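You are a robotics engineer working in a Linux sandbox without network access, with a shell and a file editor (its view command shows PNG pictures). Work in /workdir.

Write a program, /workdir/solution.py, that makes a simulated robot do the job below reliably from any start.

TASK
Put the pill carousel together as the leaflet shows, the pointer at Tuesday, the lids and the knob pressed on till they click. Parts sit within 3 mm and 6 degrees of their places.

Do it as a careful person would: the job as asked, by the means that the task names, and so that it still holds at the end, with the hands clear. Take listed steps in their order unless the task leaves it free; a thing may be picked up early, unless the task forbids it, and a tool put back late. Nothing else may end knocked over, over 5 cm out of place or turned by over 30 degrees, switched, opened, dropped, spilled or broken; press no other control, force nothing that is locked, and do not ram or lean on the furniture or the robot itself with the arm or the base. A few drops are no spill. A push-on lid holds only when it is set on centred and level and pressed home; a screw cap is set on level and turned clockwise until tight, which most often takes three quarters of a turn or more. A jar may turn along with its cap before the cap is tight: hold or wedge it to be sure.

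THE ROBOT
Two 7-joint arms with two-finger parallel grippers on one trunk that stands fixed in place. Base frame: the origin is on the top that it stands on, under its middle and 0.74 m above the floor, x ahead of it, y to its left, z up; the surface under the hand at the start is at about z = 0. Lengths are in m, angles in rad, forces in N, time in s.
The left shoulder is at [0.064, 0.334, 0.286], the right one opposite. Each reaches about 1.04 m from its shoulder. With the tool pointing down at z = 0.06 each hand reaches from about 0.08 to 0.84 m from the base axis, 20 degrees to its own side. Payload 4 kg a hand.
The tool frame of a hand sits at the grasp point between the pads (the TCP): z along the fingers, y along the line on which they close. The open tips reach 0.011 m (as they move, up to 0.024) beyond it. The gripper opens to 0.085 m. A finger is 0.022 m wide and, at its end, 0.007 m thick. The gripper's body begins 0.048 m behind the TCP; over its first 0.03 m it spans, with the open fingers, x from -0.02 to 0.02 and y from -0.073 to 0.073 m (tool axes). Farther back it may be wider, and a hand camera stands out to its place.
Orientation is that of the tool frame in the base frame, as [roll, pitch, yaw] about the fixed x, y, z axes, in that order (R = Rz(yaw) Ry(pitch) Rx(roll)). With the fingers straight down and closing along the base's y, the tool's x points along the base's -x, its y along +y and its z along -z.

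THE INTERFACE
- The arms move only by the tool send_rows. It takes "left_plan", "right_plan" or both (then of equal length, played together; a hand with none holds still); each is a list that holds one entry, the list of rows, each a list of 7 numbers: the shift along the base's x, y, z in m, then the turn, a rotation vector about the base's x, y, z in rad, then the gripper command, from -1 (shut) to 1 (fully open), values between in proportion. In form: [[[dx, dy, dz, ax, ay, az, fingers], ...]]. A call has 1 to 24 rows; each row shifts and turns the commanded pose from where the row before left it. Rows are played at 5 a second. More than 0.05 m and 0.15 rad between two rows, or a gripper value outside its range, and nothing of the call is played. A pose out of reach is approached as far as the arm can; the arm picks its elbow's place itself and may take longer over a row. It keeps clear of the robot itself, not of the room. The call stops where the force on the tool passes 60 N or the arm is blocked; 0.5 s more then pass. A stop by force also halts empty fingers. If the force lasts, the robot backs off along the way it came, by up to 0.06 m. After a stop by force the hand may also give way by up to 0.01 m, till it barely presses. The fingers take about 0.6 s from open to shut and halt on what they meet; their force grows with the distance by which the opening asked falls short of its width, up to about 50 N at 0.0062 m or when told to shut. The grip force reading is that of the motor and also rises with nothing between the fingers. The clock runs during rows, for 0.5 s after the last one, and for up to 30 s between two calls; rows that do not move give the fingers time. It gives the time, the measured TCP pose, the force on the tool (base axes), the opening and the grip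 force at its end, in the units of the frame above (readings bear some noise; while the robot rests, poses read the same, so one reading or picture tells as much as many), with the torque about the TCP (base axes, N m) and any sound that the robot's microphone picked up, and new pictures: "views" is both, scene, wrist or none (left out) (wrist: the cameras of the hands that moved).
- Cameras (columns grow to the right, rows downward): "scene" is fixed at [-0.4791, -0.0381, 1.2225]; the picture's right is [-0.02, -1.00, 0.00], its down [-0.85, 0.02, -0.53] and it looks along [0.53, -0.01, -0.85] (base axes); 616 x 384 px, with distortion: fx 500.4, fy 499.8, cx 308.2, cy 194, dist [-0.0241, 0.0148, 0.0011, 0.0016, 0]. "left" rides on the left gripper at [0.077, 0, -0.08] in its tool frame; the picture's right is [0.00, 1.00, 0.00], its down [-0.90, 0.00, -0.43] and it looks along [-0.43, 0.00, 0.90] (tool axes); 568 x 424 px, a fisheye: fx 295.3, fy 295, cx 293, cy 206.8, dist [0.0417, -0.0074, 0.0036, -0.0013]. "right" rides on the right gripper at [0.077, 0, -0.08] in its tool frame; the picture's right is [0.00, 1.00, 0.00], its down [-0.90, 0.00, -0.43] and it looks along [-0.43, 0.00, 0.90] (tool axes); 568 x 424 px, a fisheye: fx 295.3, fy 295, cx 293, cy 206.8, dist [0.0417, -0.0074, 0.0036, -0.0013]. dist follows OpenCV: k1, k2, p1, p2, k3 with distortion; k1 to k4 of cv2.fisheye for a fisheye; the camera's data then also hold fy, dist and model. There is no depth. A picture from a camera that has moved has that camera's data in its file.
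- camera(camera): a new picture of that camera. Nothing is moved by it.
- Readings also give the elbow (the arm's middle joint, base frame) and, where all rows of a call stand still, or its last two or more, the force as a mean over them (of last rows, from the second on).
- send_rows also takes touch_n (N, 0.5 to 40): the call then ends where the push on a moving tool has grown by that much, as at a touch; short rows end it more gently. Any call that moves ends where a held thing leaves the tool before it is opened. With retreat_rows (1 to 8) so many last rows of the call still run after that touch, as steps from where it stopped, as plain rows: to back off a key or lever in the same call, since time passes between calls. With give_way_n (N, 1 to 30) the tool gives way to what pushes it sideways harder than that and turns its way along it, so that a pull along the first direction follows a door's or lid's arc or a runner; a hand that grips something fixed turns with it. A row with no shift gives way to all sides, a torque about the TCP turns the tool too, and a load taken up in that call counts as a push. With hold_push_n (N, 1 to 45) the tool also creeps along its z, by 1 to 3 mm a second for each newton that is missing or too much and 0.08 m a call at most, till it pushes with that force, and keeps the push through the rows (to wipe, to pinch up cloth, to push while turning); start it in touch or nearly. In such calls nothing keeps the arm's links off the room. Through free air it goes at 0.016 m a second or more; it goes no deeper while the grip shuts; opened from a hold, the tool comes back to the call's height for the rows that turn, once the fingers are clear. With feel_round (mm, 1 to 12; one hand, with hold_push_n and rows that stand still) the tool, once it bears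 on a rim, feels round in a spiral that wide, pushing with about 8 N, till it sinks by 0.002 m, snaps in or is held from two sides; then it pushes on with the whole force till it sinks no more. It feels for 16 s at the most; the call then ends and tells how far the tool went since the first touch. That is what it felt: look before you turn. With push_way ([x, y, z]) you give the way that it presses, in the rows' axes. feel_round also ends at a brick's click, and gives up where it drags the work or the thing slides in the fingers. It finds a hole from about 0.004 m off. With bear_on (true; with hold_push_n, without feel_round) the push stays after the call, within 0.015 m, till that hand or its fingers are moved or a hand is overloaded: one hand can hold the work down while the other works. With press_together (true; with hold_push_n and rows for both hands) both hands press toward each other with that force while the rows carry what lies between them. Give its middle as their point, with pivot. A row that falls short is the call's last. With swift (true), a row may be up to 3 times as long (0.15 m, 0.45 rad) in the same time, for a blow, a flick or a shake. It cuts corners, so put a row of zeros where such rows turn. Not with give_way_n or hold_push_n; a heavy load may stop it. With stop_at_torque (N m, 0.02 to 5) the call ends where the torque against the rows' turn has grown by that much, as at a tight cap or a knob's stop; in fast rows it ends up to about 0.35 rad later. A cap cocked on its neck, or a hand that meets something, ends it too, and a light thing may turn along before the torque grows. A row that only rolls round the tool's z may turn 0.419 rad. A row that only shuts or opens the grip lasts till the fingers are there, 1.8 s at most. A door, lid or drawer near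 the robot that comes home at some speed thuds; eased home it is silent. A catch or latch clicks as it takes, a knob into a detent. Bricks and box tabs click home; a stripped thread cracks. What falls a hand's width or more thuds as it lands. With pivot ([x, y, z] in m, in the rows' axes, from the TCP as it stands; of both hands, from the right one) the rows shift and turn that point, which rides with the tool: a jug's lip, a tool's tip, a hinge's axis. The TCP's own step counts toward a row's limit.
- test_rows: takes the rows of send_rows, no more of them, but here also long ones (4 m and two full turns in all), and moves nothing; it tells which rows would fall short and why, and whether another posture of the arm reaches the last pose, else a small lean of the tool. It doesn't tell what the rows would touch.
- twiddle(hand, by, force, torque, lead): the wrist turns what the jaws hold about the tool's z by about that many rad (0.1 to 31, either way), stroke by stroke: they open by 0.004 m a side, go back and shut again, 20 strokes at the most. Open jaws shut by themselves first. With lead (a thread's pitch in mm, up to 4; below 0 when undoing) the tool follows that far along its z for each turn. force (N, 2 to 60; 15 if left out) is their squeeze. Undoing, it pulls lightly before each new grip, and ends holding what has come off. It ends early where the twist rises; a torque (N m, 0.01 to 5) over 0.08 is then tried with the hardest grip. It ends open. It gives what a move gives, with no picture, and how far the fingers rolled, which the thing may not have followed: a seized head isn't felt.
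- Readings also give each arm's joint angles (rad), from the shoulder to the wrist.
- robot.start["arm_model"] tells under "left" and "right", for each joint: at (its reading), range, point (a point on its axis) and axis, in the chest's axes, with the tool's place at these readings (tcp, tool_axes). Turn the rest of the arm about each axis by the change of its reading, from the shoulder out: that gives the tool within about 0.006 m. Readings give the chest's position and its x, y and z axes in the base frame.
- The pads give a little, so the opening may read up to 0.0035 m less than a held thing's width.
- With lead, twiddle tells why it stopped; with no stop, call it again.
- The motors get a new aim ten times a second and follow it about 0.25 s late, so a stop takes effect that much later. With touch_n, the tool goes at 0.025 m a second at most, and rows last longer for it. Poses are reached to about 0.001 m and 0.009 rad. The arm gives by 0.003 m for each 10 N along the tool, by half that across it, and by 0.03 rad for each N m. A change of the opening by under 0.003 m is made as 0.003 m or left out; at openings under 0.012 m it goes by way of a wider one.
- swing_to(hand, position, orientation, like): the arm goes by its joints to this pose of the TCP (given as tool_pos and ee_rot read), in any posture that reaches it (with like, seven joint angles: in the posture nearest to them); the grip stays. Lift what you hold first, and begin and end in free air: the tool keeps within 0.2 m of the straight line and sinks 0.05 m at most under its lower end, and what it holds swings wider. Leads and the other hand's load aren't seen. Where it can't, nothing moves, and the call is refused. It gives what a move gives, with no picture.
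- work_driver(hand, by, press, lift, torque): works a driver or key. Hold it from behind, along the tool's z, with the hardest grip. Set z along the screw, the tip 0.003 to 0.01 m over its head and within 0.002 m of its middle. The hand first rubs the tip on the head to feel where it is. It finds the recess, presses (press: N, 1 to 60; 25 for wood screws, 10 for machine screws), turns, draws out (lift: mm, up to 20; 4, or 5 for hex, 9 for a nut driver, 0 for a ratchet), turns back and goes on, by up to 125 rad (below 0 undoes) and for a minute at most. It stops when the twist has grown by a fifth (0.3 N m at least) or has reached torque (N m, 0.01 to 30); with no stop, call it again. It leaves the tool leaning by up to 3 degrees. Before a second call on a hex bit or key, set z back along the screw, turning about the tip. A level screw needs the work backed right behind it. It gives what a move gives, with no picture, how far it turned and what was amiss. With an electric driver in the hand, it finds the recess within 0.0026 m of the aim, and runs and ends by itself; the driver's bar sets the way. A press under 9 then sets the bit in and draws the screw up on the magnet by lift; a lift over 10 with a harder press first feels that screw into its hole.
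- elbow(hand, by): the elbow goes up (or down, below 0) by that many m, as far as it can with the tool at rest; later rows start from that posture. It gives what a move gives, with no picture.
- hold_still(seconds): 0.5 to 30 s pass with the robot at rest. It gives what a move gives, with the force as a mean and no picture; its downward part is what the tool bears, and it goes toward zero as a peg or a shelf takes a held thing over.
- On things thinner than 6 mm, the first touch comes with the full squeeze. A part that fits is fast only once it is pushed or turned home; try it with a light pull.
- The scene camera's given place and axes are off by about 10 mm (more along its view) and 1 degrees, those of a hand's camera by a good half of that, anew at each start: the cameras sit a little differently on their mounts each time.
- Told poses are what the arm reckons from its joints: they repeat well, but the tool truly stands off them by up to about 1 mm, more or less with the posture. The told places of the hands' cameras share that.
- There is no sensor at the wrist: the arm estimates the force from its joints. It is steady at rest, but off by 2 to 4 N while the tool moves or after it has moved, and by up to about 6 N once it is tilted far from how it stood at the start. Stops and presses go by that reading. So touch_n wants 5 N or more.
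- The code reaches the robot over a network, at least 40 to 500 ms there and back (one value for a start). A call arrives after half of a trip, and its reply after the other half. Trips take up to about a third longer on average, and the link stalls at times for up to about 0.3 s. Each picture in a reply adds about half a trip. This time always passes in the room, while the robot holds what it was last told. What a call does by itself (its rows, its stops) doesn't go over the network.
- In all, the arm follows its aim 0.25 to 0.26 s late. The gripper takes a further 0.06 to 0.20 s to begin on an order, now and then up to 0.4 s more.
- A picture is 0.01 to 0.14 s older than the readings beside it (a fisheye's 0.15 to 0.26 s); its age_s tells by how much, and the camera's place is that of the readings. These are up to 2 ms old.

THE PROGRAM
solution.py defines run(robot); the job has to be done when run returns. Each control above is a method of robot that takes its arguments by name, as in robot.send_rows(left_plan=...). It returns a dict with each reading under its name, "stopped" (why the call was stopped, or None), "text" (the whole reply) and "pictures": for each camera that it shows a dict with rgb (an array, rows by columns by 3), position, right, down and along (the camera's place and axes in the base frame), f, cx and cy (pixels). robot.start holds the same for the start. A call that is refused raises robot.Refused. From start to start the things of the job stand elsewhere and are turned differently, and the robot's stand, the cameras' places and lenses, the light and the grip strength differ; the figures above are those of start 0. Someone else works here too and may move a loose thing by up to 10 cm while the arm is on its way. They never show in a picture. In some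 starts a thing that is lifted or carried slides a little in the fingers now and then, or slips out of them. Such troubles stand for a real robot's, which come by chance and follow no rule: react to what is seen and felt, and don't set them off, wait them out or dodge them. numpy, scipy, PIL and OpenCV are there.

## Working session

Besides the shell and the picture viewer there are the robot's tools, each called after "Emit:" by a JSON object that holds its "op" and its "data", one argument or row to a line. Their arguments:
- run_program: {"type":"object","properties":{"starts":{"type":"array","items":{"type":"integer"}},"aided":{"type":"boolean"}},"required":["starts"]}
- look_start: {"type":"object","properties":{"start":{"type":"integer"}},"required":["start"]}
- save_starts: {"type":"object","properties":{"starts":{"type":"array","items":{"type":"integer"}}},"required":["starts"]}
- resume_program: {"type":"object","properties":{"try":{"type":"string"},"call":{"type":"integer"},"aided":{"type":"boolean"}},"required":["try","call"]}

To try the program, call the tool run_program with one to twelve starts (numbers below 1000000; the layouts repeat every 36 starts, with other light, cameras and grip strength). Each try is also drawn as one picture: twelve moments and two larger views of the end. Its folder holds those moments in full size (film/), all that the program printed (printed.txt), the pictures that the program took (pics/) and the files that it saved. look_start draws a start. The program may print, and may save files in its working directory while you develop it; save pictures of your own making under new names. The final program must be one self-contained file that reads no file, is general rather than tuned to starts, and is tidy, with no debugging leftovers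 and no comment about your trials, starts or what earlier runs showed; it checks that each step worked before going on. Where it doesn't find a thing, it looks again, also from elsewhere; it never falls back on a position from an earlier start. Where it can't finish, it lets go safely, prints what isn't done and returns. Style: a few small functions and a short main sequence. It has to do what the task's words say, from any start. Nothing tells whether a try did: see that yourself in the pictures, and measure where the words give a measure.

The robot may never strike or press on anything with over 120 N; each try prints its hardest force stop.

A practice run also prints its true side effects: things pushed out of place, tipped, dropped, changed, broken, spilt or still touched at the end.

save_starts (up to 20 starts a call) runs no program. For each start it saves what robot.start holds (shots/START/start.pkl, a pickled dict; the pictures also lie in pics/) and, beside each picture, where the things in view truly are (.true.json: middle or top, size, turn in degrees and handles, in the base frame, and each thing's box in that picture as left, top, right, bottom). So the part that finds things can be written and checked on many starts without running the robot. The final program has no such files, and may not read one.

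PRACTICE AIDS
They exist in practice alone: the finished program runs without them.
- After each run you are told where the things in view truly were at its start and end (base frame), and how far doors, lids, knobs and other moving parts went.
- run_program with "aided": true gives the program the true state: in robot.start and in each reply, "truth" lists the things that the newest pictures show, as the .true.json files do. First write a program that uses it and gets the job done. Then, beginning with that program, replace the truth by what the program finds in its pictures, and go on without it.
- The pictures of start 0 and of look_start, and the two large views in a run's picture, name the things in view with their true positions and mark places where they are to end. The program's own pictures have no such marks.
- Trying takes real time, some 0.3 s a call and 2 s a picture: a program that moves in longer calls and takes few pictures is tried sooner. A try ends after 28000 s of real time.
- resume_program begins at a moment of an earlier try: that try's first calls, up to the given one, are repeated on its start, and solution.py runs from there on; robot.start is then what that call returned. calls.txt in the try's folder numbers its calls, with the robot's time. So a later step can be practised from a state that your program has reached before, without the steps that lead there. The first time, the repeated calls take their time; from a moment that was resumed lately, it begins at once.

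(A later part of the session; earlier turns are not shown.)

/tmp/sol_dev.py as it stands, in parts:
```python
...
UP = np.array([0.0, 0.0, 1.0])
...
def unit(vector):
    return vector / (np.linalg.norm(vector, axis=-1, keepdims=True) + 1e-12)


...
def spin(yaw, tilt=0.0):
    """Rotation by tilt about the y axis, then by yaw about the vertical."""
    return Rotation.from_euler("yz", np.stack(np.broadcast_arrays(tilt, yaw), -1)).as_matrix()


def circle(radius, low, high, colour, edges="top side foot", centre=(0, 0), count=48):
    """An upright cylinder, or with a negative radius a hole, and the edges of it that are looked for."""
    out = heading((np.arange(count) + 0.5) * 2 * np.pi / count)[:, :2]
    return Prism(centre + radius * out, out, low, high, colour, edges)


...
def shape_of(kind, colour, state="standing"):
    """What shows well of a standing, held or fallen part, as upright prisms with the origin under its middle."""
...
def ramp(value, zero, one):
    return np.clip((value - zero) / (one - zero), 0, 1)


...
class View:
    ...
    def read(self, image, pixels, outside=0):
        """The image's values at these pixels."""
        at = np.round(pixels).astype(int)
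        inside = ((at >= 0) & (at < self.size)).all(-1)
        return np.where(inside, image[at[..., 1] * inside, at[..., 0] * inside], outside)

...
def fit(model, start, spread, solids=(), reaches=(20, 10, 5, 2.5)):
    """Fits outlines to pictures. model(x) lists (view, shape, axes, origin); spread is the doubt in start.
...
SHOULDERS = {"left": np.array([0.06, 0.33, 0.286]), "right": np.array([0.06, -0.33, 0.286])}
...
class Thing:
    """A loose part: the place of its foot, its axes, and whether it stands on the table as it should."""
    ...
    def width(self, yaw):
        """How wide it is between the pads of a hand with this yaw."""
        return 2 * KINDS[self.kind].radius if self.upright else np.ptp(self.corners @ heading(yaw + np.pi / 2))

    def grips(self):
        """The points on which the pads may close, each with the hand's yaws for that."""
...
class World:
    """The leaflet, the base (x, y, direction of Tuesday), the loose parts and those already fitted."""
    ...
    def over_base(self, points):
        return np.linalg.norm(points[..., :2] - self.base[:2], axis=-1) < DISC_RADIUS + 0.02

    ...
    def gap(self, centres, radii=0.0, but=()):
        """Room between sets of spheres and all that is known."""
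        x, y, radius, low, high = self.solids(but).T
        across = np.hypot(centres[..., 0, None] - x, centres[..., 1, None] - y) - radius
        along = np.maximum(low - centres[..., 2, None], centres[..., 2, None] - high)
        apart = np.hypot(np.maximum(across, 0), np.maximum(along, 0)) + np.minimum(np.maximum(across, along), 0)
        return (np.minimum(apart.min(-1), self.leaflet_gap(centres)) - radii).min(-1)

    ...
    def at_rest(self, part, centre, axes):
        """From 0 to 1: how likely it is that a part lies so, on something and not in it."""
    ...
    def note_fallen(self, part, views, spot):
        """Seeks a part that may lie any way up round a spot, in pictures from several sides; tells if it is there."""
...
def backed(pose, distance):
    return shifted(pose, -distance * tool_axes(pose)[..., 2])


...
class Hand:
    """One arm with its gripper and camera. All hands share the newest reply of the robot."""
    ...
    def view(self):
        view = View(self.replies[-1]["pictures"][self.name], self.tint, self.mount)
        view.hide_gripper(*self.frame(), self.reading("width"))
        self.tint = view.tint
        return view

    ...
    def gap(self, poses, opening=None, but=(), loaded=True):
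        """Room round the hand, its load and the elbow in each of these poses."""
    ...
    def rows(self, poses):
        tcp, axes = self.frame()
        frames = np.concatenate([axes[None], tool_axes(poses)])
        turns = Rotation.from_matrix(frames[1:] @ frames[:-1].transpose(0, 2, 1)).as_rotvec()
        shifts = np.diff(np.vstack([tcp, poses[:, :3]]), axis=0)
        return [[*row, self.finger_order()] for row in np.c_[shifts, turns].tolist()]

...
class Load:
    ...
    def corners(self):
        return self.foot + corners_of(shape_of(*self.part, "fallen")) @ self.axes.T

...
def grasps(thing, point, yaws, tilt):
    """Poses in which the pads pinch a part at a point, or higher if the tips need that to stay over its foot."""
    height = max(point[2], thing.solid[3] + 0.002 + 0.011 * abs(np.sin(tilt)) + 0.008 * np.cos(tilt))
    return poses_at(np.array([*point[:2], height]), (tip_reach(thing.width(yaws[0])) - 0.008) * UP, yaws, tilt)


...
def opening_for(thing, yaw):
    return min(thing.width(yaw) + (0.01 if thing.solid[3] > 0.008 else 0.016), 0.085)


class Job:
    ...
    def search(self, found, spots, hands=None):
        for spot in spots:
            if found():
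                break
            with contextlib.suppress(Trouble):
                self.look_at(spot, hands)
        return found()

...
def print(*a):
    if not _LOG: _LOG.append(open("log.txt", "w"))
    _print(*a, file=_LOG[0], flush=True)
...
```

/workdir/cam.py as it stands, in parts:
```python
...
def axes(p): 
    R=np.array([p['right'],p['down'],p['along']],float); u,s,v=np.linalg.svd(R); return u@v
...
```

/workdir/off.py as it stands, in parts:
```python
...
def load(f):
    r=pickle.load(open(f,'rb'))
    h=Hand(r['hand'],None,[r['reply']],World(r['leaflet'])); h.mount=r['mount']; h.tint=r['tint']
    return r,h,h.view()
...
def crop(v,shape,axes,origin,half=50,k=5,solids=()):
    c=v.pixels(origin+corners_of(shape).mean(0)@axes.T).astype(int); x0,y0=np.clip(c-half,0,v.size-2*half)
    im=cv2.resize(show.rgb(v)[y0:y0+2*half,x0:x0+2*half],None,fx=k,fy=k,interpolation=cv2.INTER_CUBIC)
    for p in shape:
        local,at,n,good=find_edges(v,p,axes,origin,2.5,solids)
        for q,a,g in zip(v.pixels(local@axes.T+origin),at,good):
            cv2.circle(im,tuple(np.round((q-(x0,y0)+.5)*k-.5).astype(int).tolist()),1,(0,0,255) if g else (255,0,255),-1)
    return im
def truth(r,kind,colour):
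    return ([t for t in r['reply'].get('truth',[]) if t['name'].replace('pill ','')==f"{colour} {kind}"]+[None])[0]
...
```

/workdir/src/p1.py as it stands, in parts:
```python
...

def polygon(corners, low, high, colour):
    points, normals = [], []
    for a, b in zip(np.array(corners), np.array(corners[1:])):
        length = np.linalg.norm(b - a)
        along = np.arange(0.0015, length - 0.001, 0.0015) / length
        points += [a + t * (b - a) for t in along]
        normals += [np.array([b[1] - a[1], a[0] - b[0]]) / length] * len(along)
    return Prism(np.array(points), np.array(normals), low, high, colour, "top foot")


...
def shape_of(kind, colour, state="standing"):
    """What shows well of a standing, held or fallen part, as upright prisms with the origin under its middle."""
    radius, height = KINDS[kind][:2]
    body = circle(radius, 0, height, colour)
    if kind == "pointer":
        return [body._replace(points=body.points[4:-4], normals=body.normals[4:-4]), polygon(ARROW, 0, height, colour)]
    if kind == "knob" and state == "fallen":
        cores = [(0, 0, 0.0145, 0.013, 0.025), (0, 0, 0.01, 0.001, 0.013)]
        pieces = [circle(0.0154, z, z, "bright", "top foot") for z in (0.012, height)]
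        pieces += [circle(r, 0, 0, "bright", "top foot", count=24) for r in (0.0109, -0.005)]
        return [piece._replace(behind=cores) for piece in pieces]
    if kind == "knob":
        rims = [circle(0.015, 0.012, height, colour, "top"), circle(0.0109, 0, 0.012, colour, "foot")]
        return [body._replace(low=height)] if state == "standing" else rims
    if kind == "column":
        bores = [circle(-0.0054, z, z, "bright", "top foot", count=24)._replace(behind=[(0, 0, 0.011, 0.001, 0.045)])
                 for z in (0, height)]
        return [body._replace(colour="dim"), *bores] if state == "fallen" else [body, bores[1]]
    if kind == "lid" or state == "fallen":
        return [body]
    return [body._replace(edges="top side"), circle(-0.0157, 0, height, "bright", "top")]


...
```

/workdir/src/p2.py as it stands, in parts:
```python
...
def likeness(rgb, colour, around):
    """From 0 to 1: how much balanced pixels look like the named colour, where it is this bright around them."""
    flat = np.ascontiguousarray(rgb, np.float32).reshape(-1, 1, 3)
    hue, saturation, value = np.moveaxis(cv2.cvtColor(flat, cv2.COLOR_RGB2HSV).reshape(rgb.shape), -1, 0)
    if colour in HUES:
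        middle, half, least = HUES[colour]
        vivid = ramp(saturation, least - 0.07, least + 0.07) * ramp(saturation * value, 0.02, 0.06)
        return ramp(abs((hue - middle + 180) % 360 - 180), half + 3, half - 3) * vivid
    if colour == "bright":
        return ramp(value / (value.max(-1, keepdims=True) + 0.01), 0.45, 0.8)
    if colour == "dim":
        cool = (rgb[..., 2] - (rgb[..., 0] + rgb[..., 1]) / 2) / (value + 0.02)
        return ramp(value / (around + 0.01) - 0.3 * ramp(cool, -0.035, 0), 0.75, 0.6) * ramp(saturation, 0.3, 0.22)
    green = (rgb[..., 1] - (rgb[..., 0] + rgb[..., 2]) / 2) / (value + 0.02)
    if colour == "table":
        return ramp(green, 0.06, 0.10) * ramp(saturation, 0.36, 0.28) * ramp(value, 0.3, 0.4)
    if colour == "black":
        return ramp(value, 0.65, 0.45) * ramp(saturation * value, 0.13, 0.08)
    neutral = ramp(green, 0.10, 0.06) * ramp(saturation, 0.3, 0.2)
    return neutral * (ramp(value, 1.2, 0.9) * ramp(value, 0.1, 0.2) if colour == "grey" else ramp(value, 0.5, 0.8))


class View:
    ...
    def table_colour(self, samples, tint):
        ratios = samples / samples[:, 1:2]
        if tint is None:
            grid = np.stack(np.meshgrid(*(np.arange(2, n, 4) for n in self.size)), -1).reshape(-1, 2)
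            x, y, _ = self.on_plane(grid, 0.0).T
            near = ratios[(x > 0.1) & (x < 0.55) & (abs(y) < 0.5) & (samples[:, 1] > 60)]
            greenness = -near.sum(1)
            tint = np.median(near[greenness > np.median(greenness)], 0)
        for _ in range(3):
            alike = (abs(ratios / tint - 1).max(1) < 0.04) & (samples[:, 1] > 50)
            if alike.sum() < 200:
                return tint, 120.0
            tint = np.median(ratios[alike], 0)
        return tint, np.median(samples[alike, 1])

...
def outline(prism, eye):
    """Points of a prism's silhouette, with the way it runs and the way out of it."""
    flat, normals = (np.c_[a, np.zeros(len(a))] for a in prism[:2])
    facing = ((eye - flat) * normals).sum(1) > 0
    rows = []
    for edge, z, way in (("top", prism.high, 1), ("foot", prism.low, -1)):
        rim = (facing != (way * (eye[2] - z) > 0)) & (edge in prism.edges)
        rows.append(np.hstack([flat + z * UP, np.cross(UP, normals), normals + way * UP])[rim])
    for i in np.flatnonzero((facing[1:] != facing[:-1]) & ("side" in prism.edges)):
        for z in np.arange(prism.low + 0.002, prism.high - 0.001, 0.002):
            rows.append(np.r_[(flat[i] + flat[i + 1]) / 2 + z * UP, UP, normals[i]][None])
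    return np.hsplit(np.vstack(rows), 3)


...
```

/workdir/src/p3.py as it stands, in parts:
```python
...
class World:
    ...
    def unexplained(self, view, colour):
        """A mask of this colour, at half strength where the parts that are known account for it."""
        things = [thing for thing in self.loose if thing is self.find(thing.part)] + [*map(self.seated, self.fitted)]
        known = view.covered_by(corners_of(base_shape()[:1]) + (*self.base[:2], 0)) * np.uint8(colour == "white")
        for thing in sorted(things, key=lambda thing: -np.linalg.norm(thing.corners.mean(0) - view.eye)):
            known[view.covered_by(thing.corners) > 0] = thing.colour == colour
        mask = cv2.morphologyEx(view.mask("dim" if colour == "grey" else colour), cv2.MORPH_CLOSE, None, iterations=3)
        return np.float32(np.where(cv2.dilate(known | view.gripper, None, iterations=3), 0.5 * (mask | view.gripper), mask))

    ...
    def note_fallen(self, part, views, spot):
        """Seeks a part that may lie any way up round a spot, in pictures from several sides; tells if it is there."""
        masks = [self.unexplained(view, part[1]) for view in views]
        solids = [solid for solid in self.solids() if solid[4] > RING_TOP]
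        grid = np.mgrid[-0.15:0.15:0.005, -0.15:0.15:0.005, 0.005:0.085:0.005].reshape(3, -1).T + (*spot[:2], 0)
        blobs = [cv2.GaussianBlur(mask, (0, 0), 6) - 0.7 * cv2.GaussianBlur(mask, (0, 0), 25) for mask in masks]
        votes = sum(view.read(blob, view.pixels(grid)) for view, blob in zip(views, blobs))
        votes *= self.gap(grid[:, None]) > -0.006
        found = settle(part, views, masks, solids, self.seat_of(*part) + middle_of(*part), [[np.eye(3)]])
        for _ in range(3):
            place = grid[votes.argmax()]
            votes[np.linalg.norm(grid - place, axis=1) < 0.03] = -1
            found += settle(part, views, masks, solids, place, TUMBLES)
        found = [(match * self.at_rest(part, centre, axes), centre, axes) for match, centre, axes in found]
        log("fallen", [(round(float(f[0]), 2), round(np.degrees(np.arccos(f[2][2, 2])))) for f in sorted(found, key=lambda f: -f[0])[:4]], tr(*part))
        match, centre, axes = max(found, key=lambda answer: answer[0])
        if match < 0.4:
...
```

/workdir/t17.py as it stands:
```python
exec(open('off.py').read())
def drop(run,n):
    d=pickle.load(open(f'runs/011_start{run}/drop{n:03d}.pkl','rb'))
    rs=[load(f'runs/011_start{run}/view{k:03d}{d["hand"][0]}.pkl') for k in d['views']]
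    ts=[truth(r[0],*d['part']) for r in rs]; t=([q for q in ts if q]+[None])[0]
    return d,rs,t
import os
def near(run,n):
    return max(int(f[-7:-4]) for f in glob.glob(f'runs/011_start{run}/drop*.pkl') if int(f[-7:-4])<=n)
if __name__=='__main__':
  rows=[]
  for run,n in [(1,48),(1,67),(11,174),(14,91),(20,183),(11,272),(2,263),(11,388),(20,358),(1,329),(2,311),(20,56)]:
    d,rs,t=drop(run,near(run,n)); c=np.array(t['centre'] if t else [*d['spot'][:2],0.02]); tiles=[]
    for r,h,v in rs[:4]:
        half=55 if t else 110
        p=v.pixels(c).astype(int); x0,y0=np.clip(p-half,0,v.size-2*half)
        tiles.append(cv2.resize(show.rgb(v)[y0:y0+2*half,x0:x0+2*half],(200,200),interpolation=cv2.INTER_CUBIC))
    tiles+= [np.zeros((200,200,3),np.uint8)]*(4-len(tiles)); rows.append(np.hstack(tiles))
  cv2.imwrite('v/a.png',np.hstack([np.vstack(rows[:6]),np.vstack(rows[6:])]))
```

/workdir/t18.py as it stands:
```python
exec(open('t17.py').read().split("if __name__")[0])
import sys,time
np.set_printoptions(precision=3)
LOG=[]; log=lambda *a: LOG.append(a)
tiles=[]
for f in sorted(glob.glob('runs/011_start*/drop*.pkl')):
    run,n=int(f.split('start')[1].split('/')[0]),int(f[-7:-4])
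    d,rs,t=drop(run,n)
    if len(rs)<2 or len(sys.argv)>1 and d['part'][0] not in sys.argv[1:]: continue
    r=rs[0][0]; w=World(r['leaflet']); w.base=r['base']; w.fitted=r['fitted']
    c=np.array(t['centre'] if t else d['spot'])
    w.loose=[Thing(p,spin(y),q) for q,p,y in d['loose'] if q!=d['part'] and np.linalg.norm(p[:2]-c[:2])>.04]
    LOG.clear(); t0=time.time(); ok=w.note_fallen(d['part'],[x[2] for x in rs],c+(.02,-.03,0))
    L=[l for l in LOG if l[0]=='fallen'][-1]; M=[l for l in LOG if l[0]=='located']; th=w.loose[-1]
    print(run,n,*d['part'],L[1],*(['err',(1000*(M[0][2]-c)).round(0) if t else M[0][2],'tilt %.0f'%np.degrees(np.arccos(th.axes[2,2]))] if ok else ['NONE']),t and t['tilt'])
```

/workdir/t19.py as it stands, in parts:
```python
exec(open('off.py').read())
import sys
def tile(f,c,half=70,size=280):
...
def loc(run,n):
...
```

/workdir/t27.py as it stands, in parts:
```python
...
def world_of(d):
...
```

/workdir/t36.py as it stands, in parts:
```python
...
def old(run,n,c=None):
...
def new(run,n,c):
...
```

View /workdir/v/a.png

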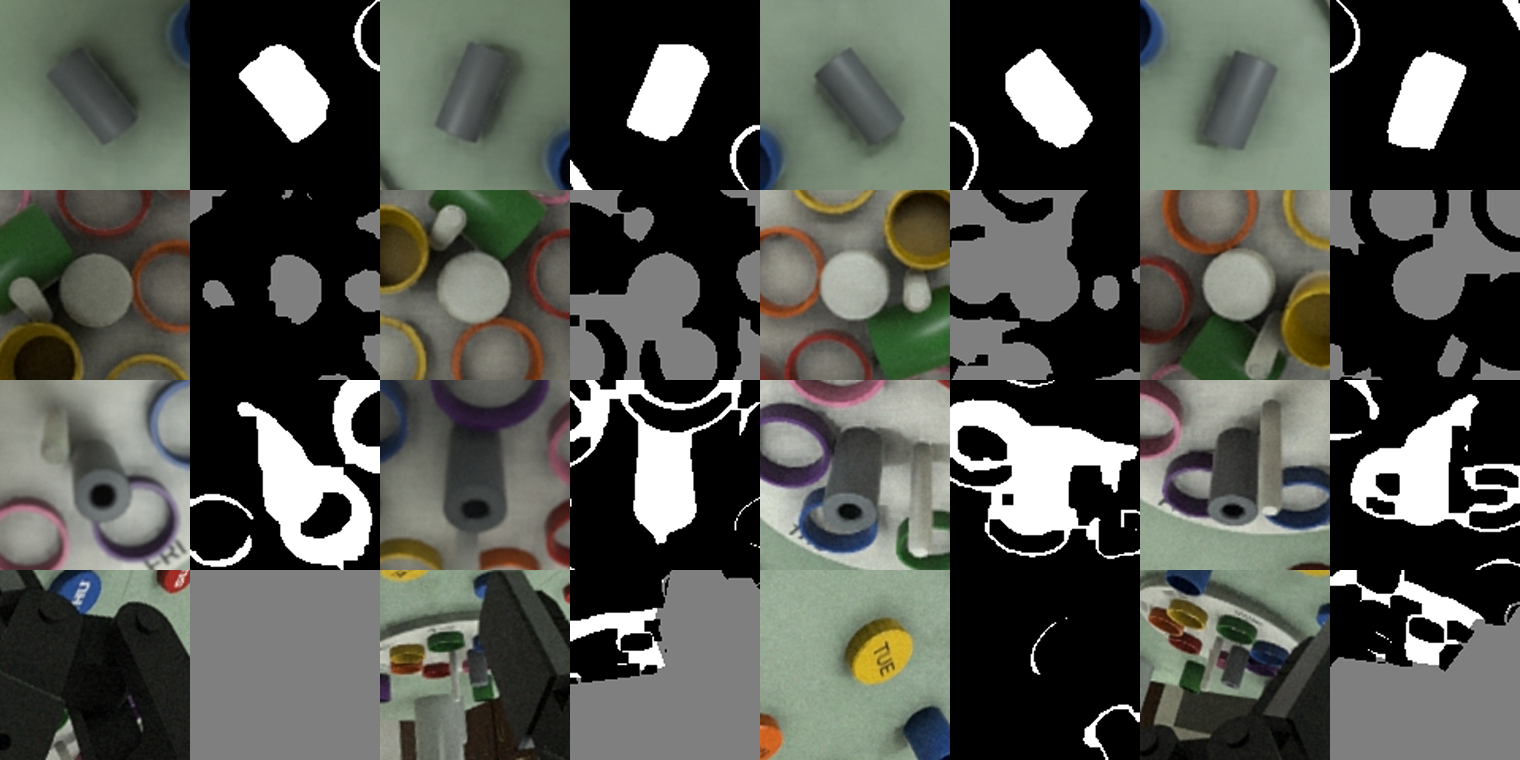

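```bash
cd /workdir; cat > t37.py <<'E'
exec(open('t36.py').read().split("if __name__=='__main__':\n  cv2")[0])
_s=settle
def settle(part,views,masks,solids,centre,turns):
    a=_s(part,views,masks,solids,centre,turns); b=max(a,key=lambda x:x[0]); print('  seed',centre.round(3),'->',round(b[0],2),b[1].round(3),b[2][:,2].round(2),'rest',W.at_rest(part,b[1],b[2])); return a
for run,n in [(11,51),(20,358),(2,311),(11,388)]:
    d,rs,t=drop(run,n); r=rs[0][0]; W=w=World(r['leaflet']); w.base=r['base']; w.fitted=r['fitted']; c=np.array(t['centre'] if t else d['spot']); print(run,n,c)
    w.loose=[Thing(p,spin(y),q) for q,p,y in d['loose'] if q!=d['part'] and np.linalg.norm(p[:2]-c[:2])>.04]
    w.note_fallen(d['part'],[x[2] for x in rs],c+(.02,-.03,0))
E
python3 t37.py
```

```text
11 51 [0.405 0.191 0.011]
  seed [0.297 0.053 0.039] -> 0.14 [0.299 0.05  0.043] [0.06 0.13 0.99] rest 1.0
  seed [0.405 0.206 0.015] -> 0.46 [0.405 0.193 0.03 ] [-0.11 -0.99  0.07] rest 0.0
  seed [0.405 0.181 0.035] -> 0.45 [0.405 0.194 0.039] [-0.03 -0.58  0.81] rest 0.24767964993899688
  seed [0.405 0.201 0.075] -> 0.46 [0.405 0.193 0.033] [ 0.11  0.99 -0.1 ] rest 0.0
20 358 [0.2693 0.1329 0.1272]
  seed [0.286 0.165 0.084] -> 0.07 [0.292 0.168 0.091] [ 0.02 -0.21  0.98] rest 0.9
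  seed [ 0.399 -0.012  0.005] -> 0 [ 0.4   -0.007 -0.   ] [-0.11  0.21  0.97] rest 0.0
  seed [0.364 0.028 0.07 ] -> 0 [0.376 0.014 0.035] [0.3  0.56 0.77] rest 0.0
  seed [0.379 0.008 0.04 ] -> 0 [0.385 0.001 0.012] [ 0.08 -0.29  0.95] rest 0.0
2 311 [0.352  0.106  0.1239]
  seed [0.283 0.035 0.084] -> 0 [0.264 0.015 0.057] [0.26 0.   0.97] rest 0.9
  seed [0.392 0.221 0.065] -> 0 [0.409 0.255 0.008] [-0.19 -0.43  0.88] rest 0.2710681135923138
  seed [0.517 0.086 0.035] -> 0.38 [0.532 0.082 0.023] [-0.6   0.01  0.8 ] rest 0.0
  seed [0.497 0.091 0.06 ] -> 0.43 [0.534 0.083 0.021] [-0.61 -0.01  0.79] rest 0.0
11 388 [0.2736 0.0251 0.1281]
  seed [0.297 0.053 0.084] -> 0.09 [0.291 0.058 0.099] [-0.08 -0.3   0.95] rest 0.9
  seed [ 0.389 -0.15   0.02 ] -> 0.31 [ 0.384 -0.147  0.012] [ 0.15 -0.82 -0.56] rest 0.0
  seed [ 0.379 -0.13   0.045] -> 0.15 [ 0.37  -0.123  0.051] [ 0.71 -0.32  0.63] rest 0.0
  seed [0.384 0.06  0.025] -> 0.24 [0.383 0.056 0.024] [-0.84 -0.39 -0.37] rest 0.9
```

```bash
cd /workdir; cat > ed.py <<'E'
def sub(f,old,new):
    f=f'/workdir/src/{f}.py'; s=open(f).read(); assert s.count(old)==1,(f,old,s.count(old)); open(f,'w').write(s.replace(old,new))
def between(f,a,b,new):
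    f=f'/workdir/src/{f}.py'; s=open(f).read(); i=s.index(a); j=s.index(b,i); open(f,'w').write(s[:i]+new+s[j:])
E
python3 - <<'E'
from ed import *
sub('p3','''        blobs = [cv2.GaussianBlur(mask, (0, 0), 6) - 0.7 * cv2.GaussianBlur(mask, (0, 0), 25) for mask in masks]''','''        grid = grid[(self.gap(grid[:, None]) > 0) & (self.over_base(grid) | (grid[:, 2] < 0.027))]
        blobs = [cv2.GaussianBlur(mask, (0, 0), 9) - 0.7 * cv2.GaussianBlur(mask, (0, 0), 30) for mask in masks]''')
sub('p3','''        votes *= self.gap(grid[:, None]) > -0.006
''','')
sub('p3','''        for _ in range(3):
            place = grid[votes.argmax()]''','''        for _ in range(4 if len(grid) else 0):
            place = grid[votes.argmax()]''')
sub('p3','''        mask = cv2.morphologyEx(view.mask("dim" if colour == "grey" else colour), cv2.MORPH_CLOSE, None, iterations=3)
''','''        mask = cv2.medianBlur(view.mask("dim"), 7) if colour == "grey" else view.mask(colour)
        mask = cv2.morphologyEx(mask, cv2.MORPH_CLOSE, None, iterations=3)
''')
E
python3 t37.py;  python3 t27.py '01[23]*/locate*' > /tmp/after2.txt 2>&1; python3 - <<'E'
import re
A=[l for l in open('/tmp/after.txt') if l[0]=='0']; B=[l for l in open('/tmp/after2.txt') if l[0]=='0']
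for a,b in zip(A,B):
    x,y=(float(re.search(r'\[\(([\d.]+)',l)[1]) for l in (a,b))
    if abs(x-y)>.04 or ('NONE' in a)!=('NONE' in b): print(x,b[:130].rstrip())
E
python3 t18.py 2>&1 | cut -c1-150 | sed 's/), (.*)\]/)/' > /tmp/t18.txt; awk 'END{print NR}' /tmp/t18.txt; cat /tmp/t18.txt
```

```text
11 51 [0.405 0.191 0.011]
  seed [0.297 0.053 0.039] -> 0.13 [0.299 0.05  0.043] [0.06 0.13 0.99] rest 1.0
  seed [0.405 0.191 0.015] -> 0.45 [0.405 0.193 0.032] [-0.11 -0.99  0.05] rest 0.0
  seed [0.33  0.116 0.035] -> 0.34 [0.328 0.119 0.045] [-0.84  0.48 -0.26] rest 0.9
  seed [0.335 0.146 0.07 ] -> 0.29 [0.341 0.152 0.101] [0.46 0.05 0.89] rest 0.0
  seed [0.375 0.096 0.03 ] -> 0.26 [0.378 0.099 0.029] [0.04 0.49 0.87] rest 0.9
20 358 [0.2693 0.1329 0.1272]
  seed [0.286 0.165 0.084] -> 0.07 [0.292 0.168 0.091] [ 0.02 -0.21  0.98] rest 0.9
  seed [0.304 0.143 0.055] -> 0.56 [0.309 0.147 0.032] [-0.23 -0.13  0.96] rest 0.9
  seed [0.309 0.148 0.025] -> 0.56 [0.309 0.147 0.032] [-0.23 -0.13  0.96] rest 0.9
  seed [0.369 0.118 0.02 ] -> 0.25 [0.371 0.115 0.01 ] [-0.31  0.23  0.92] rest 0.0
  seed [0.354 0.118 0.055] -> 0.24 [0.36  0.113 0.024] [ 0.67 -0.49  0.56] rest 0.9
2 311 [0.352  0.106  0.1239]
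  seed [0.283 0.035 0.084] -> 0 [0.264 0.015 0.057] [0.26 0.   0.97] rest 0.9
  seed [0.517 0.081 0.025] -> 0.33 [0.532 0.081 0.024] [-0.61  0.07  0.79] rest 0.7207071662582422
  seed [0.312 0.126 0.02 ] -> 0.36 [0.31  0.126 0.014] [0.27 0.95 0.15] rest 0.0
  seed [0.317 0.126 0.05 ] -> 0.33 [ 0.317  0.124 -0.001] [ 0.47  0.88 -0.06] rest 0.0
  seed [0.377 0.056 0.02 ] -> 0.43 [ 0.377  0.061 -0.003] [0.93 0.33 0.14] rest 0.0
11 388 [0.2736 0.0251 0.1281]
  seed [0.297 0.053 0.084] -> 0.09 [0.291 0.058 0.099] [-0.08 -0.3   0.95] rest 0.9
  seed [0.389 0.055 0.02 ] -> 0.23 [0.399 0.047 0.002] [-0.55  0.18  0.81] rest 0.0
  seed [0.214 0.09  0.02 ] -> 0.21 [0.222 0.089 0.041] [-0.8   0.44  0.41] rest 0.9
  seed [0.279 0.14  0.025] -> 0.27 [0.277 0.134 0.033] [-0.21  0.84  0.51] rest 0.9
  seed [0.224 0.09  0.05 ] -> 0.16 [0.223 0.089 0.029] [-0.88 -0.43 -0.19] rest 0.9
0.74 013/0/0138 column grey [(0.81, 180), (0.8, 0), (0.78, 1)] err [ 0. -0.  0.] tilt 0 z 0.000 0 []
0.77 013/6/0086 column grey [(0.7, 1), (0.7, 179), (0.7, 179)] err [-0. -0. -1.] tilt 0 z 0.000 0 []
0.71 013/6/0420 pot orange [(0.2, 37), (0.2, 143), (0.13, 43)] NONE 0 []
0.0 013/6/0966 knob white [(0.13, 174), (0.12, 55), (0.12, 74)] NONE None []
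0.02 013/6/1071 knob white [(0.25, 90), (0.24, 131), (0.23, 106)] NONE None []
0.05 013/8/0114 column grey [(0.15, 5), (0.15, 175), (0.1, 32)] NONE 0 []
0.53 013/8/0140 column grey [(0.83, 1), (0.83, 179), (0.83, 1)] err [-1. -1. -0.] tilt 0 z 0.016 0 []
0.19 013/8/0178 column grey [(0.23, 4), (0.23, 176), (0.08, 141)] NONE 0 []
0.03 013/8/0194 column grey [(0.25, 176), (0.23, 6), (0.15, 85)] NONE 0 []
46
1 48 column grey [(0.69, 90) err [-0.  1.  1.] tilt 90 90
1 67 pot green [(0.93, 90) err [-0. -0.  0.] tilt 90 90
1 98 pot yellow [(0.97, 87) err [ 0. -0.  0.] tilt 87 90
1 117 pot orange [(0.99, 90) err [ 1. -0. -0.] tilt 90 90
1 140 pot red [(0.89, 90) err [-0.  1.  0.] tilt 90 90
1 160 pot pink [(0.92, 91) err [0. 1. 0.] tilt 91 90
1 179 pot purple [(0.9, 87) err [0. 1. 1.] tilt 87 90
1 209 pot blue [(0.82, 84) err [ 1.  0. -1.] tilt 84 90
1 255 lid red [(0.0, 90) NONE None
1 329 knob white [(0.64, 30) err [0.382 0.259 0.021] tilt 30 None
11 51 column grey [(0.31, 105) NONE 90
11 110 pot yellow [(0.97, 89) err [-1.  2.  1.] tilt 89 90
11 133 pot orange [(0.95, 91) err [-0.  1. -0.] tilt 91 90
11 151 pot red [(0.77, 84) err [-3.  0.  3.] tilt 84 90
11 174 pot pink [(0.74, 41) err [-1.  0. -1.] tilt 139 66
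11 195 pot purple [(0.88, 91) err [-0.  1.  1.] tilt 89 90
11 229 pot blue [(0.85, 90) err [-2.  1.  0.] tilt 90 90
11 249 lid green [(0.67, 24) err [-0.  2.  7.] tilt 24 15
11 272 lid yellow [(0.99, 172) err [-1.  1.  4.] tilt 180 180
11 293 lid orange [(0.88, 7) err [ 0.414 -0.309  0.006] tilt 180 None
11 388 knob white [(0.25, 60) NONE None
14 72 pot green [(0.73, 48) err [ 2.  1. -4.] tilt 48 53
14 91 pot yellow [(0.86, 89) err [ 1.  2. -0.] tilt 89 90
14 112 pot orange [(0.97, 90) err [ 1.  1. -1.] tilt 90 90
14 130 pot red [(0.91, 91) err [-0.  1. -1.] tilt 91 90
14 152 pot pink [(0.94, 90) err [1. 1. 0.] tilt 90 90
14 175 pot purple [(0.87, 91) err [ 1. -0. -0.] tilt 91 90
14 222 lid green [(0.84, 3) err [ 0.358 -0.334  0.004] tilt 180 None
14 242 lid yellow [(0.88, 30) err [ 0.381 -0.161  0.017] tilt 150 None
2 72 pot green [(0.95, 89) err [-1. -1. -0.] tilt 89 90
2 103 pot orange [(0.97, 90) err [ 0.  0. -0.] tilt 90 90
2 126 pot red [(0.91, 175) err [1. 1. 2.] tilt 0 0
2 171 pot blue [(0.92, 175) err [ 1.  0. -0.] tilt 0 0
2 210 lid red [(0.89, 5) err [ 0.175 -0.181  0.006] tilt 180 None
2 263 lid blue [(0.94, 1) err [ 1. -1. -0.] tilt 180 180
2 311 knob white [(0.29, 107) NONE None
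20 56 column grey [(0.43, 115) err [ 2.  3. 16.] tilt 65 90
20 76 pot green [(0.77, 91) err [ 0.  1. -1.] tilt 91 90
20 111 pot yellow [(0.84, 1) err [ 1.  0. -3.] tilt 0 0
20 134 pot orange [(0.98, 89) err [ 0.  1. -1.] tilt 89 90
20 155 pot red [(0.92, 176) err [-1. -0.  3.] tilt 0 0
20 183 pot pink [(0.92, 1) err [-0.  0. -2.] tilt 180 180
20 202 pot purple [(0.9, 90) err [ 0.  1. -0.] tilt 90 90
20 225 pot blue [(0.81, 5) err [ 1.  0. -2.] tilt 0 0
20 248 lid green [(0.85, 7) err [ 0.423 -0.17   0.007] tilt 180 None
20 358 knob white [(0.53, 2) err [0.307 0.146 0.032] tilt 0 None
```

```bash
cd /workdir; cat > t38.py <<'E'
exec(open('t37.py').read().split("for run,n in")[0])
d,fs=loc('013_start6',420); W=w=world_of(d); rs=[load(f) for f in fs]; t=[q for q in (truth(x[0],*d['part']) for x in rs) if q][0]; print(t,d['spot'],w.base,w.gap(np.array([t['centre']])))
w.note_fallen(d['part'],[x[2] for x in rs],d['spot'])
r1=new('013_start6',420,t['centre'])
d,fs=loc('013_start6',986); w=world_of(d); w.note_fallen(d['part'],[load(f)[2] for f in fs],d['spot']); th=w.loose[-1]
r2=np.hstack([cv2.resize(crop(load(f)[2],shape_of('knob','white','fallen'),th.axes,th.place,32,6),(380,380)) for f in fs])
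cv2.imwrite('v/a.png',np.vstack([r1,r2]))
E
python3 t38.py
```

```text
{'name': 'orange pill pot', 'centre': [0.211, 0.331, 0.021], 'size': [0.036, 0.036, 0.042], 'yaw': -45.0, 'tilt': 0, 'foot_top_z': [0.0, 0.042]} [0.3961 0.2969 0.01  ] [0.2343 0.0328 2.9907] 0.10100331122197288
  seed [ 0.186 -0.012  0.037] -> 0 [ 0.19  -0.005  0.037] [-0.01 -0.13  0.99] rest 1.0
  seed [0.246 0.332 0.025] -> 0.39 [0.198 0.332 0.006] [-0.94  0.08 -0.34] rest 0.0
  seed [0.426 0.297 0.005] -> 0.19 [0.414 0.293 0.016] [ 0.16  0.04 -0.99] rest 0.0
  seed [0.396 0.317 0.02 ] -> 0.09 [0.407 0.304 0.024] [-0.47  0.65  0.6 ] rest 0.0
  seed [0.306 0.202 0.005] -> 0.0 [0.306 0.202 0.005] [0. 0. 1.] rest 0.0
  seed [0.233 0.032 0.084] -> 0 [0.233 0.032 0.084] [0. 0. 1.] rest 1.0
  seed [0.274 0.421 0.01 ] -> 0.56 [0.275 0.425 0.012] [-0.03 -0.01 -1.  ] rest 1.0
  seed [0.249 0.571 0.025] -> 0.12 [0.261 0.554 0.038] [ 0.88 -0.02 -0.47] rest 0.0
  seed [0.279 0.571 0.025] -> 0 [0.252 0.605 0.004] [ 0.55 -0.51  0.66] rest 0.0
  seed [0.204 0.571 0.025] -> 0.07 [0.188 0.585 0.021] [ 0.09 -0.96  0.28] rest 0.8107251436476834
```

View /workdir/v/a.png

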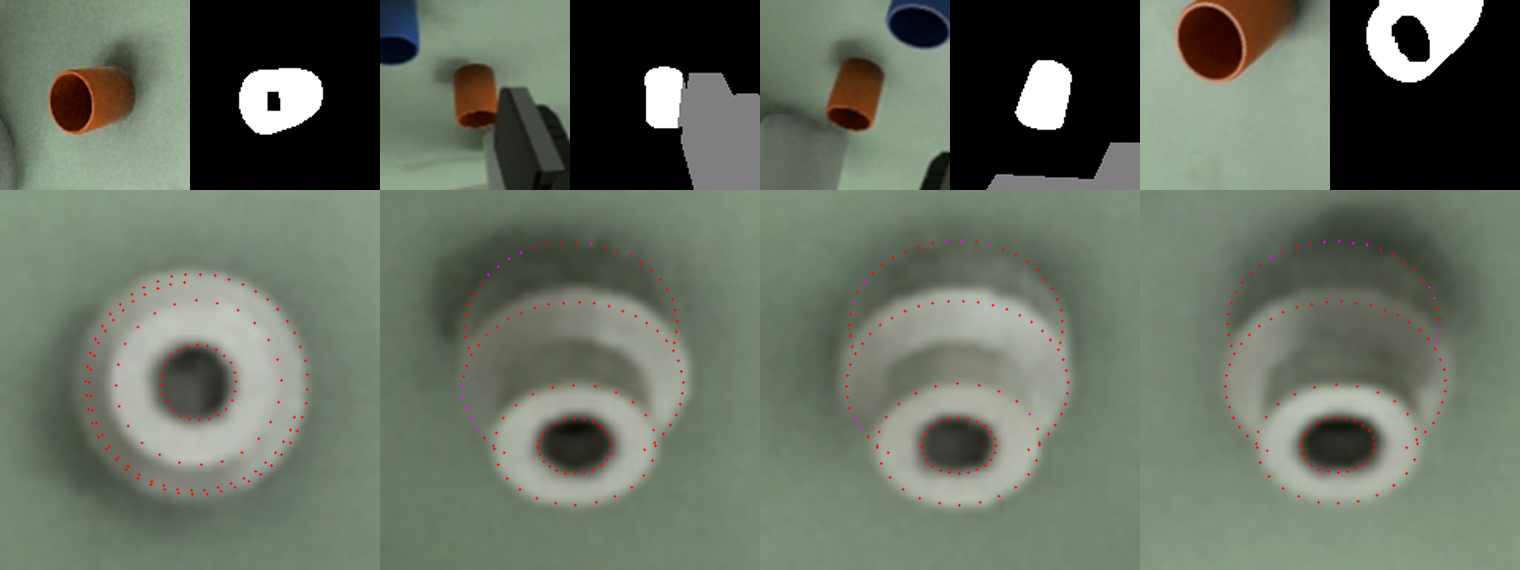

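```bash
cd /workdir; cat > t39.py <<'E'
exec(open('t27.py').read().split("if __name__=='__main__':\n  for")[0])
vs=[load(f)[2] for n in (986,) for f in loc('013_start6',n)[1]]
F=np.diag([1,-1,-1.])
def model(x):
    pieces=[circle(x[3],x[4],x[4],"bright","top foot"),circle(x[5],0,0,"bright","top foot",count=24),circle(-x[6],0,0,"bright","top foot",count=24)]
    cores=[(0,0,.01,.001,.013)]
    return [(v,[p._replace(behind=cores) for p in pieces],F,x[:3]) for v in vs]
best=[]
for rh,zu,rs_,ro in itertools.product((.0155,.016,.0165),(.013,.014,.015,.016),(.0109,.0114),(.005,.0055)):
    x,s=fit(lambda x: model(np.r_[x,rh,zu,rs_,ro]),[.275,.424,.026],np.array([.003]*3),(),(4,2.5)); best.append((round(s,2),rh,zu,rs_,ro,x))
for b in sorted(best,key=lambda b:-b[0])[:8]: print(b)
E
python3 t39.py
```

```text
(np.float64(0.96), 0.016, 0.013, 0.0109, 0.005, array([0.2757, 0.4248, 0.0249]))
(np.float64(0.96), 0.016, 0.013, 0.0109, 0.0055, array([0.2757, 0.4248, 0.025 ]))
(np.float64(0.96), 0.016, 0.014, 0.0109, 0.005, array([0.2757, 0.4247, 0.0252]))
(np.float64(0.96), 0.016, 0.014, 0.0109, 0.0055, array([0.2757, 0.4248, 0.0252]))
(np.float64(0.96), 0.0165, 0.013, 0.0109, 0.005, array([0.2757, 0.4247, 0.025 ]))
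(np.float64(0.96), 0.0165, 0.013, 0.0109, 0.0055, array([0.2757, 0.4247, 0.025 ]))
(np.float64(0.96), 0.0165, 0.014, 0.0109, 0.005, array([0.2757, 0.4247, 0.0253]))
(np.float64(0.96), 0.0165, 0.014, 0.0109, 0.0055, array([0.2757, 0.4248, 0.0253]))
```

```bash
cd /workdir; python3 - <<'E'
from ed import *
between('p1','    if kind == "knob" and state == "fallen":','    if kind == "lid" or state == "fallen":','''    if kind == "knob" and state == "fallen":
        pieces = [circle(0.016, 0.014, height, colour), circle(0.011, 0, 0.014, colour, "side foot"), face(0.016, height),
                  face(0.016, 0.014, "foot"), face(0.011, 0, "foot"), face(-0.0053, 0, "foot")]
        return [piece._replace(behind=[(0, 0, 0.015, 0.015, 0.025), (0, 0, 0.01, 0.001, 0.015)]) for piece in pieces]
    if kind == "knob":
        rims = [circle(0.015, 0.012, height, colour, "top"), circle(0.0109, 0, 0.012, colour, "foot")]
        return [body._replace(low=height, edges="top")] if state == "standing" else rims
    if kind == "column":
        body = body._replace(colour="dim") if state == "fallen" else body
        return [body, face(-0.0054, height), face(-0.0054, 0, "foot")]
''')
sub('p1','''def polygon(''','''def face(radius, z, edges="top"):
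    """The rim of a flat face that is brighter than what lies beside it."""
    return circle(radius, z, z, "bright", edges, count=24)


def polygon(''')
sub('p2','''        rim = (facing != (way * (eye[2] - z) > 0)) & (edge in prism.edges)
        rows.append(np.hstack([flat + z * UP, np.cross(UP, normals), normals + way * UP])[rim])
''','''        toward, solid = way * unit(eye - z * UP)[2], prism.high > prism.low
        rim = (facing != (toward > 0) if solid else np.full(len(flat), toward > 0.3)) & (edge in prism.edges)
        rows.append(np.hstack([flat + z * UP, np.cross(UP, normals), normals + solid * way * UP])[rim])
''')
E
python3 t27.py '012_start3/locate007*' '013_start0/locate*' '013_start8/locate014*' '013_start6/locate008*' '013_start6/locate09*' '013_start6/locate1*' 2>&1 | cut -c1-140;  python3 t18.py column knob 2>&1 | cut -c1-150 | sed 's/), (.*)\]/)/'
```

```text
012/3/0078 column grey [(0.92, 1), (0.91, 179), (0.91, 180)] err [-1.  0.  0.] tilt 0 z 0.000 0 []
013/0/0114 column grey [(0.76, 178), (0.76, 2), (0.27, 60)] err [ 0. -0. -0.] tilt 0 z 0.000 0 []
013/0/0126 column grey [(0.84, 0), (0.83, 180), (0.82, 0)] err [ 0. -0.  1.] tilt 0 z 0.000 0 []
013/0/0138 column grey [(0.79, 179), (0.78, 1), (0.78, 179)] err [ 0. -0.  0.] tilt 0 z 0.000 0 []
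013/6/0086 column grey [(0.71, 1), (0.71, 179), (0.7, 1)] err [-0. -1. -1.] tilt 0 z 0.000 0 []
013/6/0966 knob white [(0.12, 98), (0.11, 165), (0.09, 57)] NONE None []
013/6/0986 knob white [(0.69, 180), (0.35, 59), (0.34, 58)] err [0.276 0.425 0.012] tilt 180 z 0.025 None []
013/6/1024 knob white [(0.67, 180), (0.32, 52), (0.32, 62)] err [0.263 0.276 0.012] tilt 180 z 0.025 None []
013/6/1043 knob white [(0.64, 178), (0.45, 54), (0.41, 63)] err [0.263 0.277 0.013] tilt 180 z 0.026 None []
013/6/1071 knob white [(0.4, 80), (0.4, 87), (0.39, 78)] err [-0.012  0.383  0.012] tilt 80 z 0.009 None []
013/8/0140 column grey [(0.83, 1), (0.83, 179), (0.83, 1)] err [-1. -1. -0.] tilt 0 z 0.016 0 []
/workdir/t18.py:15: RuntimeWarning: invalid value encountered in arccos
  print(run,n,*d['part'],L[1],*(['err',(1000*(M[0][2]-c)).round(0) if t else M[0][2],'tilt %.0f'%np.degrees(np.arccos(th.axes[2,2]))] if ok else ['NON
1 48 column grey [(0.74, 87) err [0. 1. 1.] tilt 87 90
1 329 knob white [(0.84, 3) err [0.383 0.258 0.012] tilt 0 None
11 51 column grey [(0.7, 96) err [-1.  2.  3.] tilt 84 90
11 388 knob white [(0.22, 67) NONE None
2 311 knob white [(0.38, 105) NONE None
20 56 column grey [(0.44, 68) err [ 2.  3. 15.] tilt 68 90
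20 358 knob white [(0.59, 9) err [0.308 0.147 0.027] tilt nan None
```

```bash
cd /workdir; sed -i 's/for run,n in \[.*/for run,n in [(20,56)]:/' t37.py; python3 t37.py; python3 - <<'E'
exec(open('t36.py').read().split("if __name__=='__main__':\n  cv2")[0])
cv2.imwrite('v/a.png',np.vstack([old(20,56),new('013_start6',1071,(-.012,.383,.012))]))
E
```

```text
20 56 [0.484 0.301 0.011]
  seed [0.285 0.165 0.039] -> 0 [0.285 0.162 0.039] [0.37 0.3  0.88] rest 0.0
  seed [0.489 0.306 0.005] -> 0.64 [0.486 0.304 0.033] [-0.59 -0.81 -0.02] rest 0.0
  seed [0.479 0.286 0.025] -> 0.48 [0.483 0.3   0.006] [-0.3  -0.43  0.85] rest 0.0
  seed [0.389 0.216 0.015] -> 0.37 [ 0.377  0.206 -0.014] [ 0.6  -0.49  0.63] rest 0.0
  seed [0.394 0.236 0.04 ] -> 0.4 [ 0.366  0.219 -0.02 ] [-0.66  0.28 -0.69] rest 0.0
{'name': 'grey column', 'centre': [0.484, 0.301, 0.011], 'size': [0.024, 0.024, 0.046], 'yaw': -36.0, 'tilt': 90, 'foot_top_z': [-0.005, 0.027]} [0.2854 0.1648 4.5443] []
```

View /workdir/v/a.png

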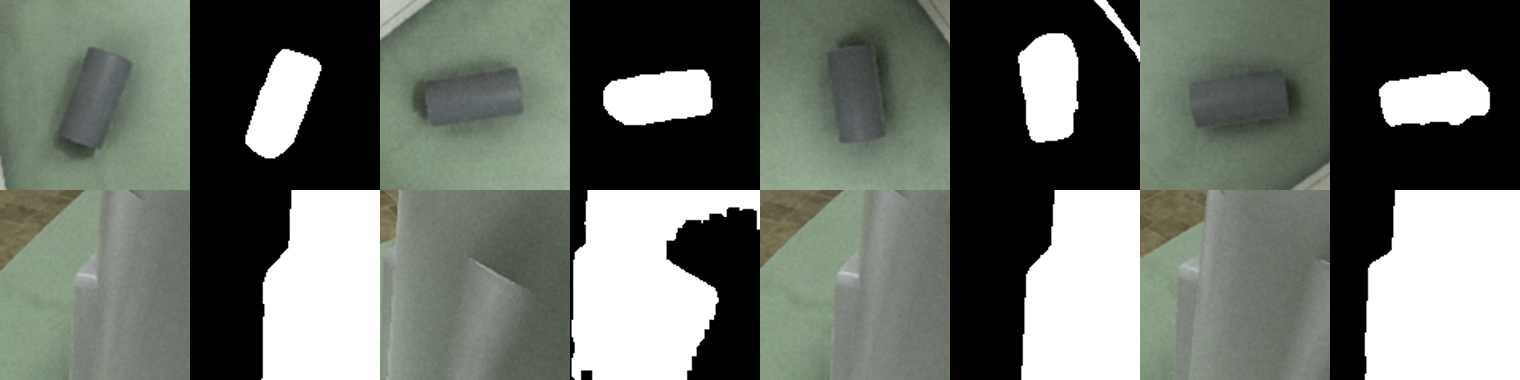

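```bash
cd /workdir; python3 - <<'E'
from ed import *
sub('p2','''        cool = (rgb[..., 2] - (rgb[..., 0] + rgb[..., 1]) / 2) / (value + 0.02)
        return ramp(value / (around + 0.01) - 0.3 * ramp(cool, -0.035, 0), 0.75, 0.6) * ramp(saturation, 0.3, 0.22)
''','''        cool = ramp((rgb[..., 2] - (rgb[..., 0] + rgb[..., 1]) / 2) / (value + 0.02), -0.05, 0)
        return ramp(value / (around + 0.01) - 0.3 * cool, 0.75, 0.6) * ramp(saturation, 0.3, 0.22) * (0.6 + 0.4 * cool)
''')
sub('p3','''        return np.float32(np.where(cv2.dilate(known | view.gripper''','''        known |= cv2.morphologyEx(mask, cv2.MORPH_OPEN, None, iterations=32)
        return np.float32(np.where(cv2.dilate(known | view.gripper''')
E
python3 t27.py '012_start3/locate007*' '013_start0/locate*' '013_start8/locate014*' '013_start6/locate008*' '013_start6/locate09*' '013_start6/locate1*' 2>&1 | cut -c1-140;  python3 t18.py column knob 2>&1 | cut -c1-150 | sed 's/), (.*)\]/)/'
cat > t40.py <<'E'
exec(open('t27.py').read().split("if __name__=='__main__':\n  for")[0])
def job_of(w,reply):
    job=Job.__new__(Job); job.robot=None; job.replies=[reply]; job.world=w
    job.hands=[Hand(n,None,job.replies,w) for n in SHOULDERS]; job.failures=0; job.dice=np.random.default_rng(0); return job
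if __name__=='__main__':
    d,fs=loc('013_start9',571); w=world_of(d); rs=[load(f) for f in fs]; w.note_fallen(d['part'],[x[2] for x in rs],d['spot']); t=w.loose[-1]
    job=job_of(w,rs[-1][0]['reply']); print(t.place,t.axes[:,2],w.base,t.solid)
    for (point,yaws),tilt in itertools.product(t.grips(),(0,.3,-.3)):
        poses=grasps(t,point,yaws,tilt); h=job.hands[0]
        print(point,yaws,tilt,t.width(yaws[0]),np.min([h.gap(backed(poses,d),opening_for(t,yaws[0]),[t]) for d in (0,.02,.045)],0))
    cv2.imwrite('v/a.png',np.hstack([tile(f,t.corners.mean(0),70,380) for f in fs]))
E
python3 t40.py
```

```text
012/3/0078 column grey [(0.91, 0), (0.91, 0), (0.91, 180)] err [-1.  0.  1.] tilt 0 z 0.000 0 []
013/0/0114 column grey [(0.75, 2), (0.75, 178), (0.72, 5)] err [ 0. -0. -0.] tilt 0 z 0.000 0 []
013/0/0126 column grey [(0.83, 0), (0.83, 0), (0.83, 180)] err [ 1. -0.  1.] tilt 0 z 0.000 0 []
013/0/0138 column grey [(0.8, 1), (0.8, 179), (0.8, 1)] err [ 0. -0.  0.] tilt 0 z 0.000 0 []
013/6/0086 column grey [(0.74, 2), (0.74, 178), (0.72, 1)] err [ 0. -0. -1.] tilt 0 z 0.000 0 []
013/6/0966 knob white [(0.12, 98), (0.11, 165), (0.09, 57)] NONE None []
013/6/0986 knob white [(0.69, 180), (0.35, 59), (0.34, 58)] err [0.276 0.425 0.012] tilt 180 z 0.025 None []
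013/6/1024 knob white [(0.67, 180), (0.32, 52), (0.32, 62)] err [0.263 0.276 0.012] tilt 180 z 0.025 None []
013/6/1043 knob white [(0.64, 178), (0.45, 54), (0.41, 63)] err [0.263 0.277 0.013] tilt 180 z 0.026 None []
013/6/1071 knob white [(0.0, 0), (0.0, 0), (0.0, 30)] NONE None []
013/8/0140 column grey [(0.83, 0), (0.83, 180), (0.82, 0)] err [-1. -1. -0.] tilt 0 z 0.016 0 []
/workdir/t18.py:15: RuntimeWarning: invalid value encountered in arccos
  print(run,n,*d['part'],L[1],*(['err',(1000*(M[0][2]-c)).round(0) if t else M[0][2],'tilt %.0f'%np.degrees(np.arccos(th.axes[2,2]))] if ok else ['NON
1 48 column grey [(0.77, 88) err [-0.  1.  1.] tilt 88 90
1 329 knob white [(0.84, 3) err [0.383 0.258 0.012] tilt 0 None
11 51 column grey [(0.78, 92) err [-2.  2.  1.] tilt 88 90
11 388 knob white [(0.22, 67) NONE None
2 311 knob white [(0.38, 105) NONE None
20 56 column grey [(0.61, 82) err [ 1.  1. -0.] tilt 82 90
20 358 knob white [(0.59, 9) err [0.308 0.147 0.027] tilt nan None
[0.3747 0.0328 0.043 ] [-0.2987  0.8525 -0.4291] [0.3394 0.0341 1.4889] (0.3728792724609375, 0.037931785583496094, 0.022195453643798827, np.float64(0.01854257580558876), np.float64(0.06227453414341208))
[0.3729 0.0379 0.0404] [1.9078 5.0494] 0 0.04271488417066516 [-0.0155 -0.0155]
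[0.3729 0.0379 0.0404] [1.9078 5.0494] 0.3 0.04271488417066516 [-0.0137 -0.0169]
[0.3729 0.0379 0.0404] [1.9078 5.0494] -0.3 0.04271488417066516 [-0.0169 -0.0137]
[0.3729 0.0379 0.0444] [1.9078 5.0494] 0 0.04271488417066516 [-0.0155 -0.0155]
[0.3729 0.0379 0.0444] [1.9078 5.0494] 0.3 0.04271488417066516 [-0.0137 -0.0169]
[0.3729 0.0379 0.0444] [1.9078 5.0494] -0.3 0.04271488417066516 [-0.0169 -0.0137]
```

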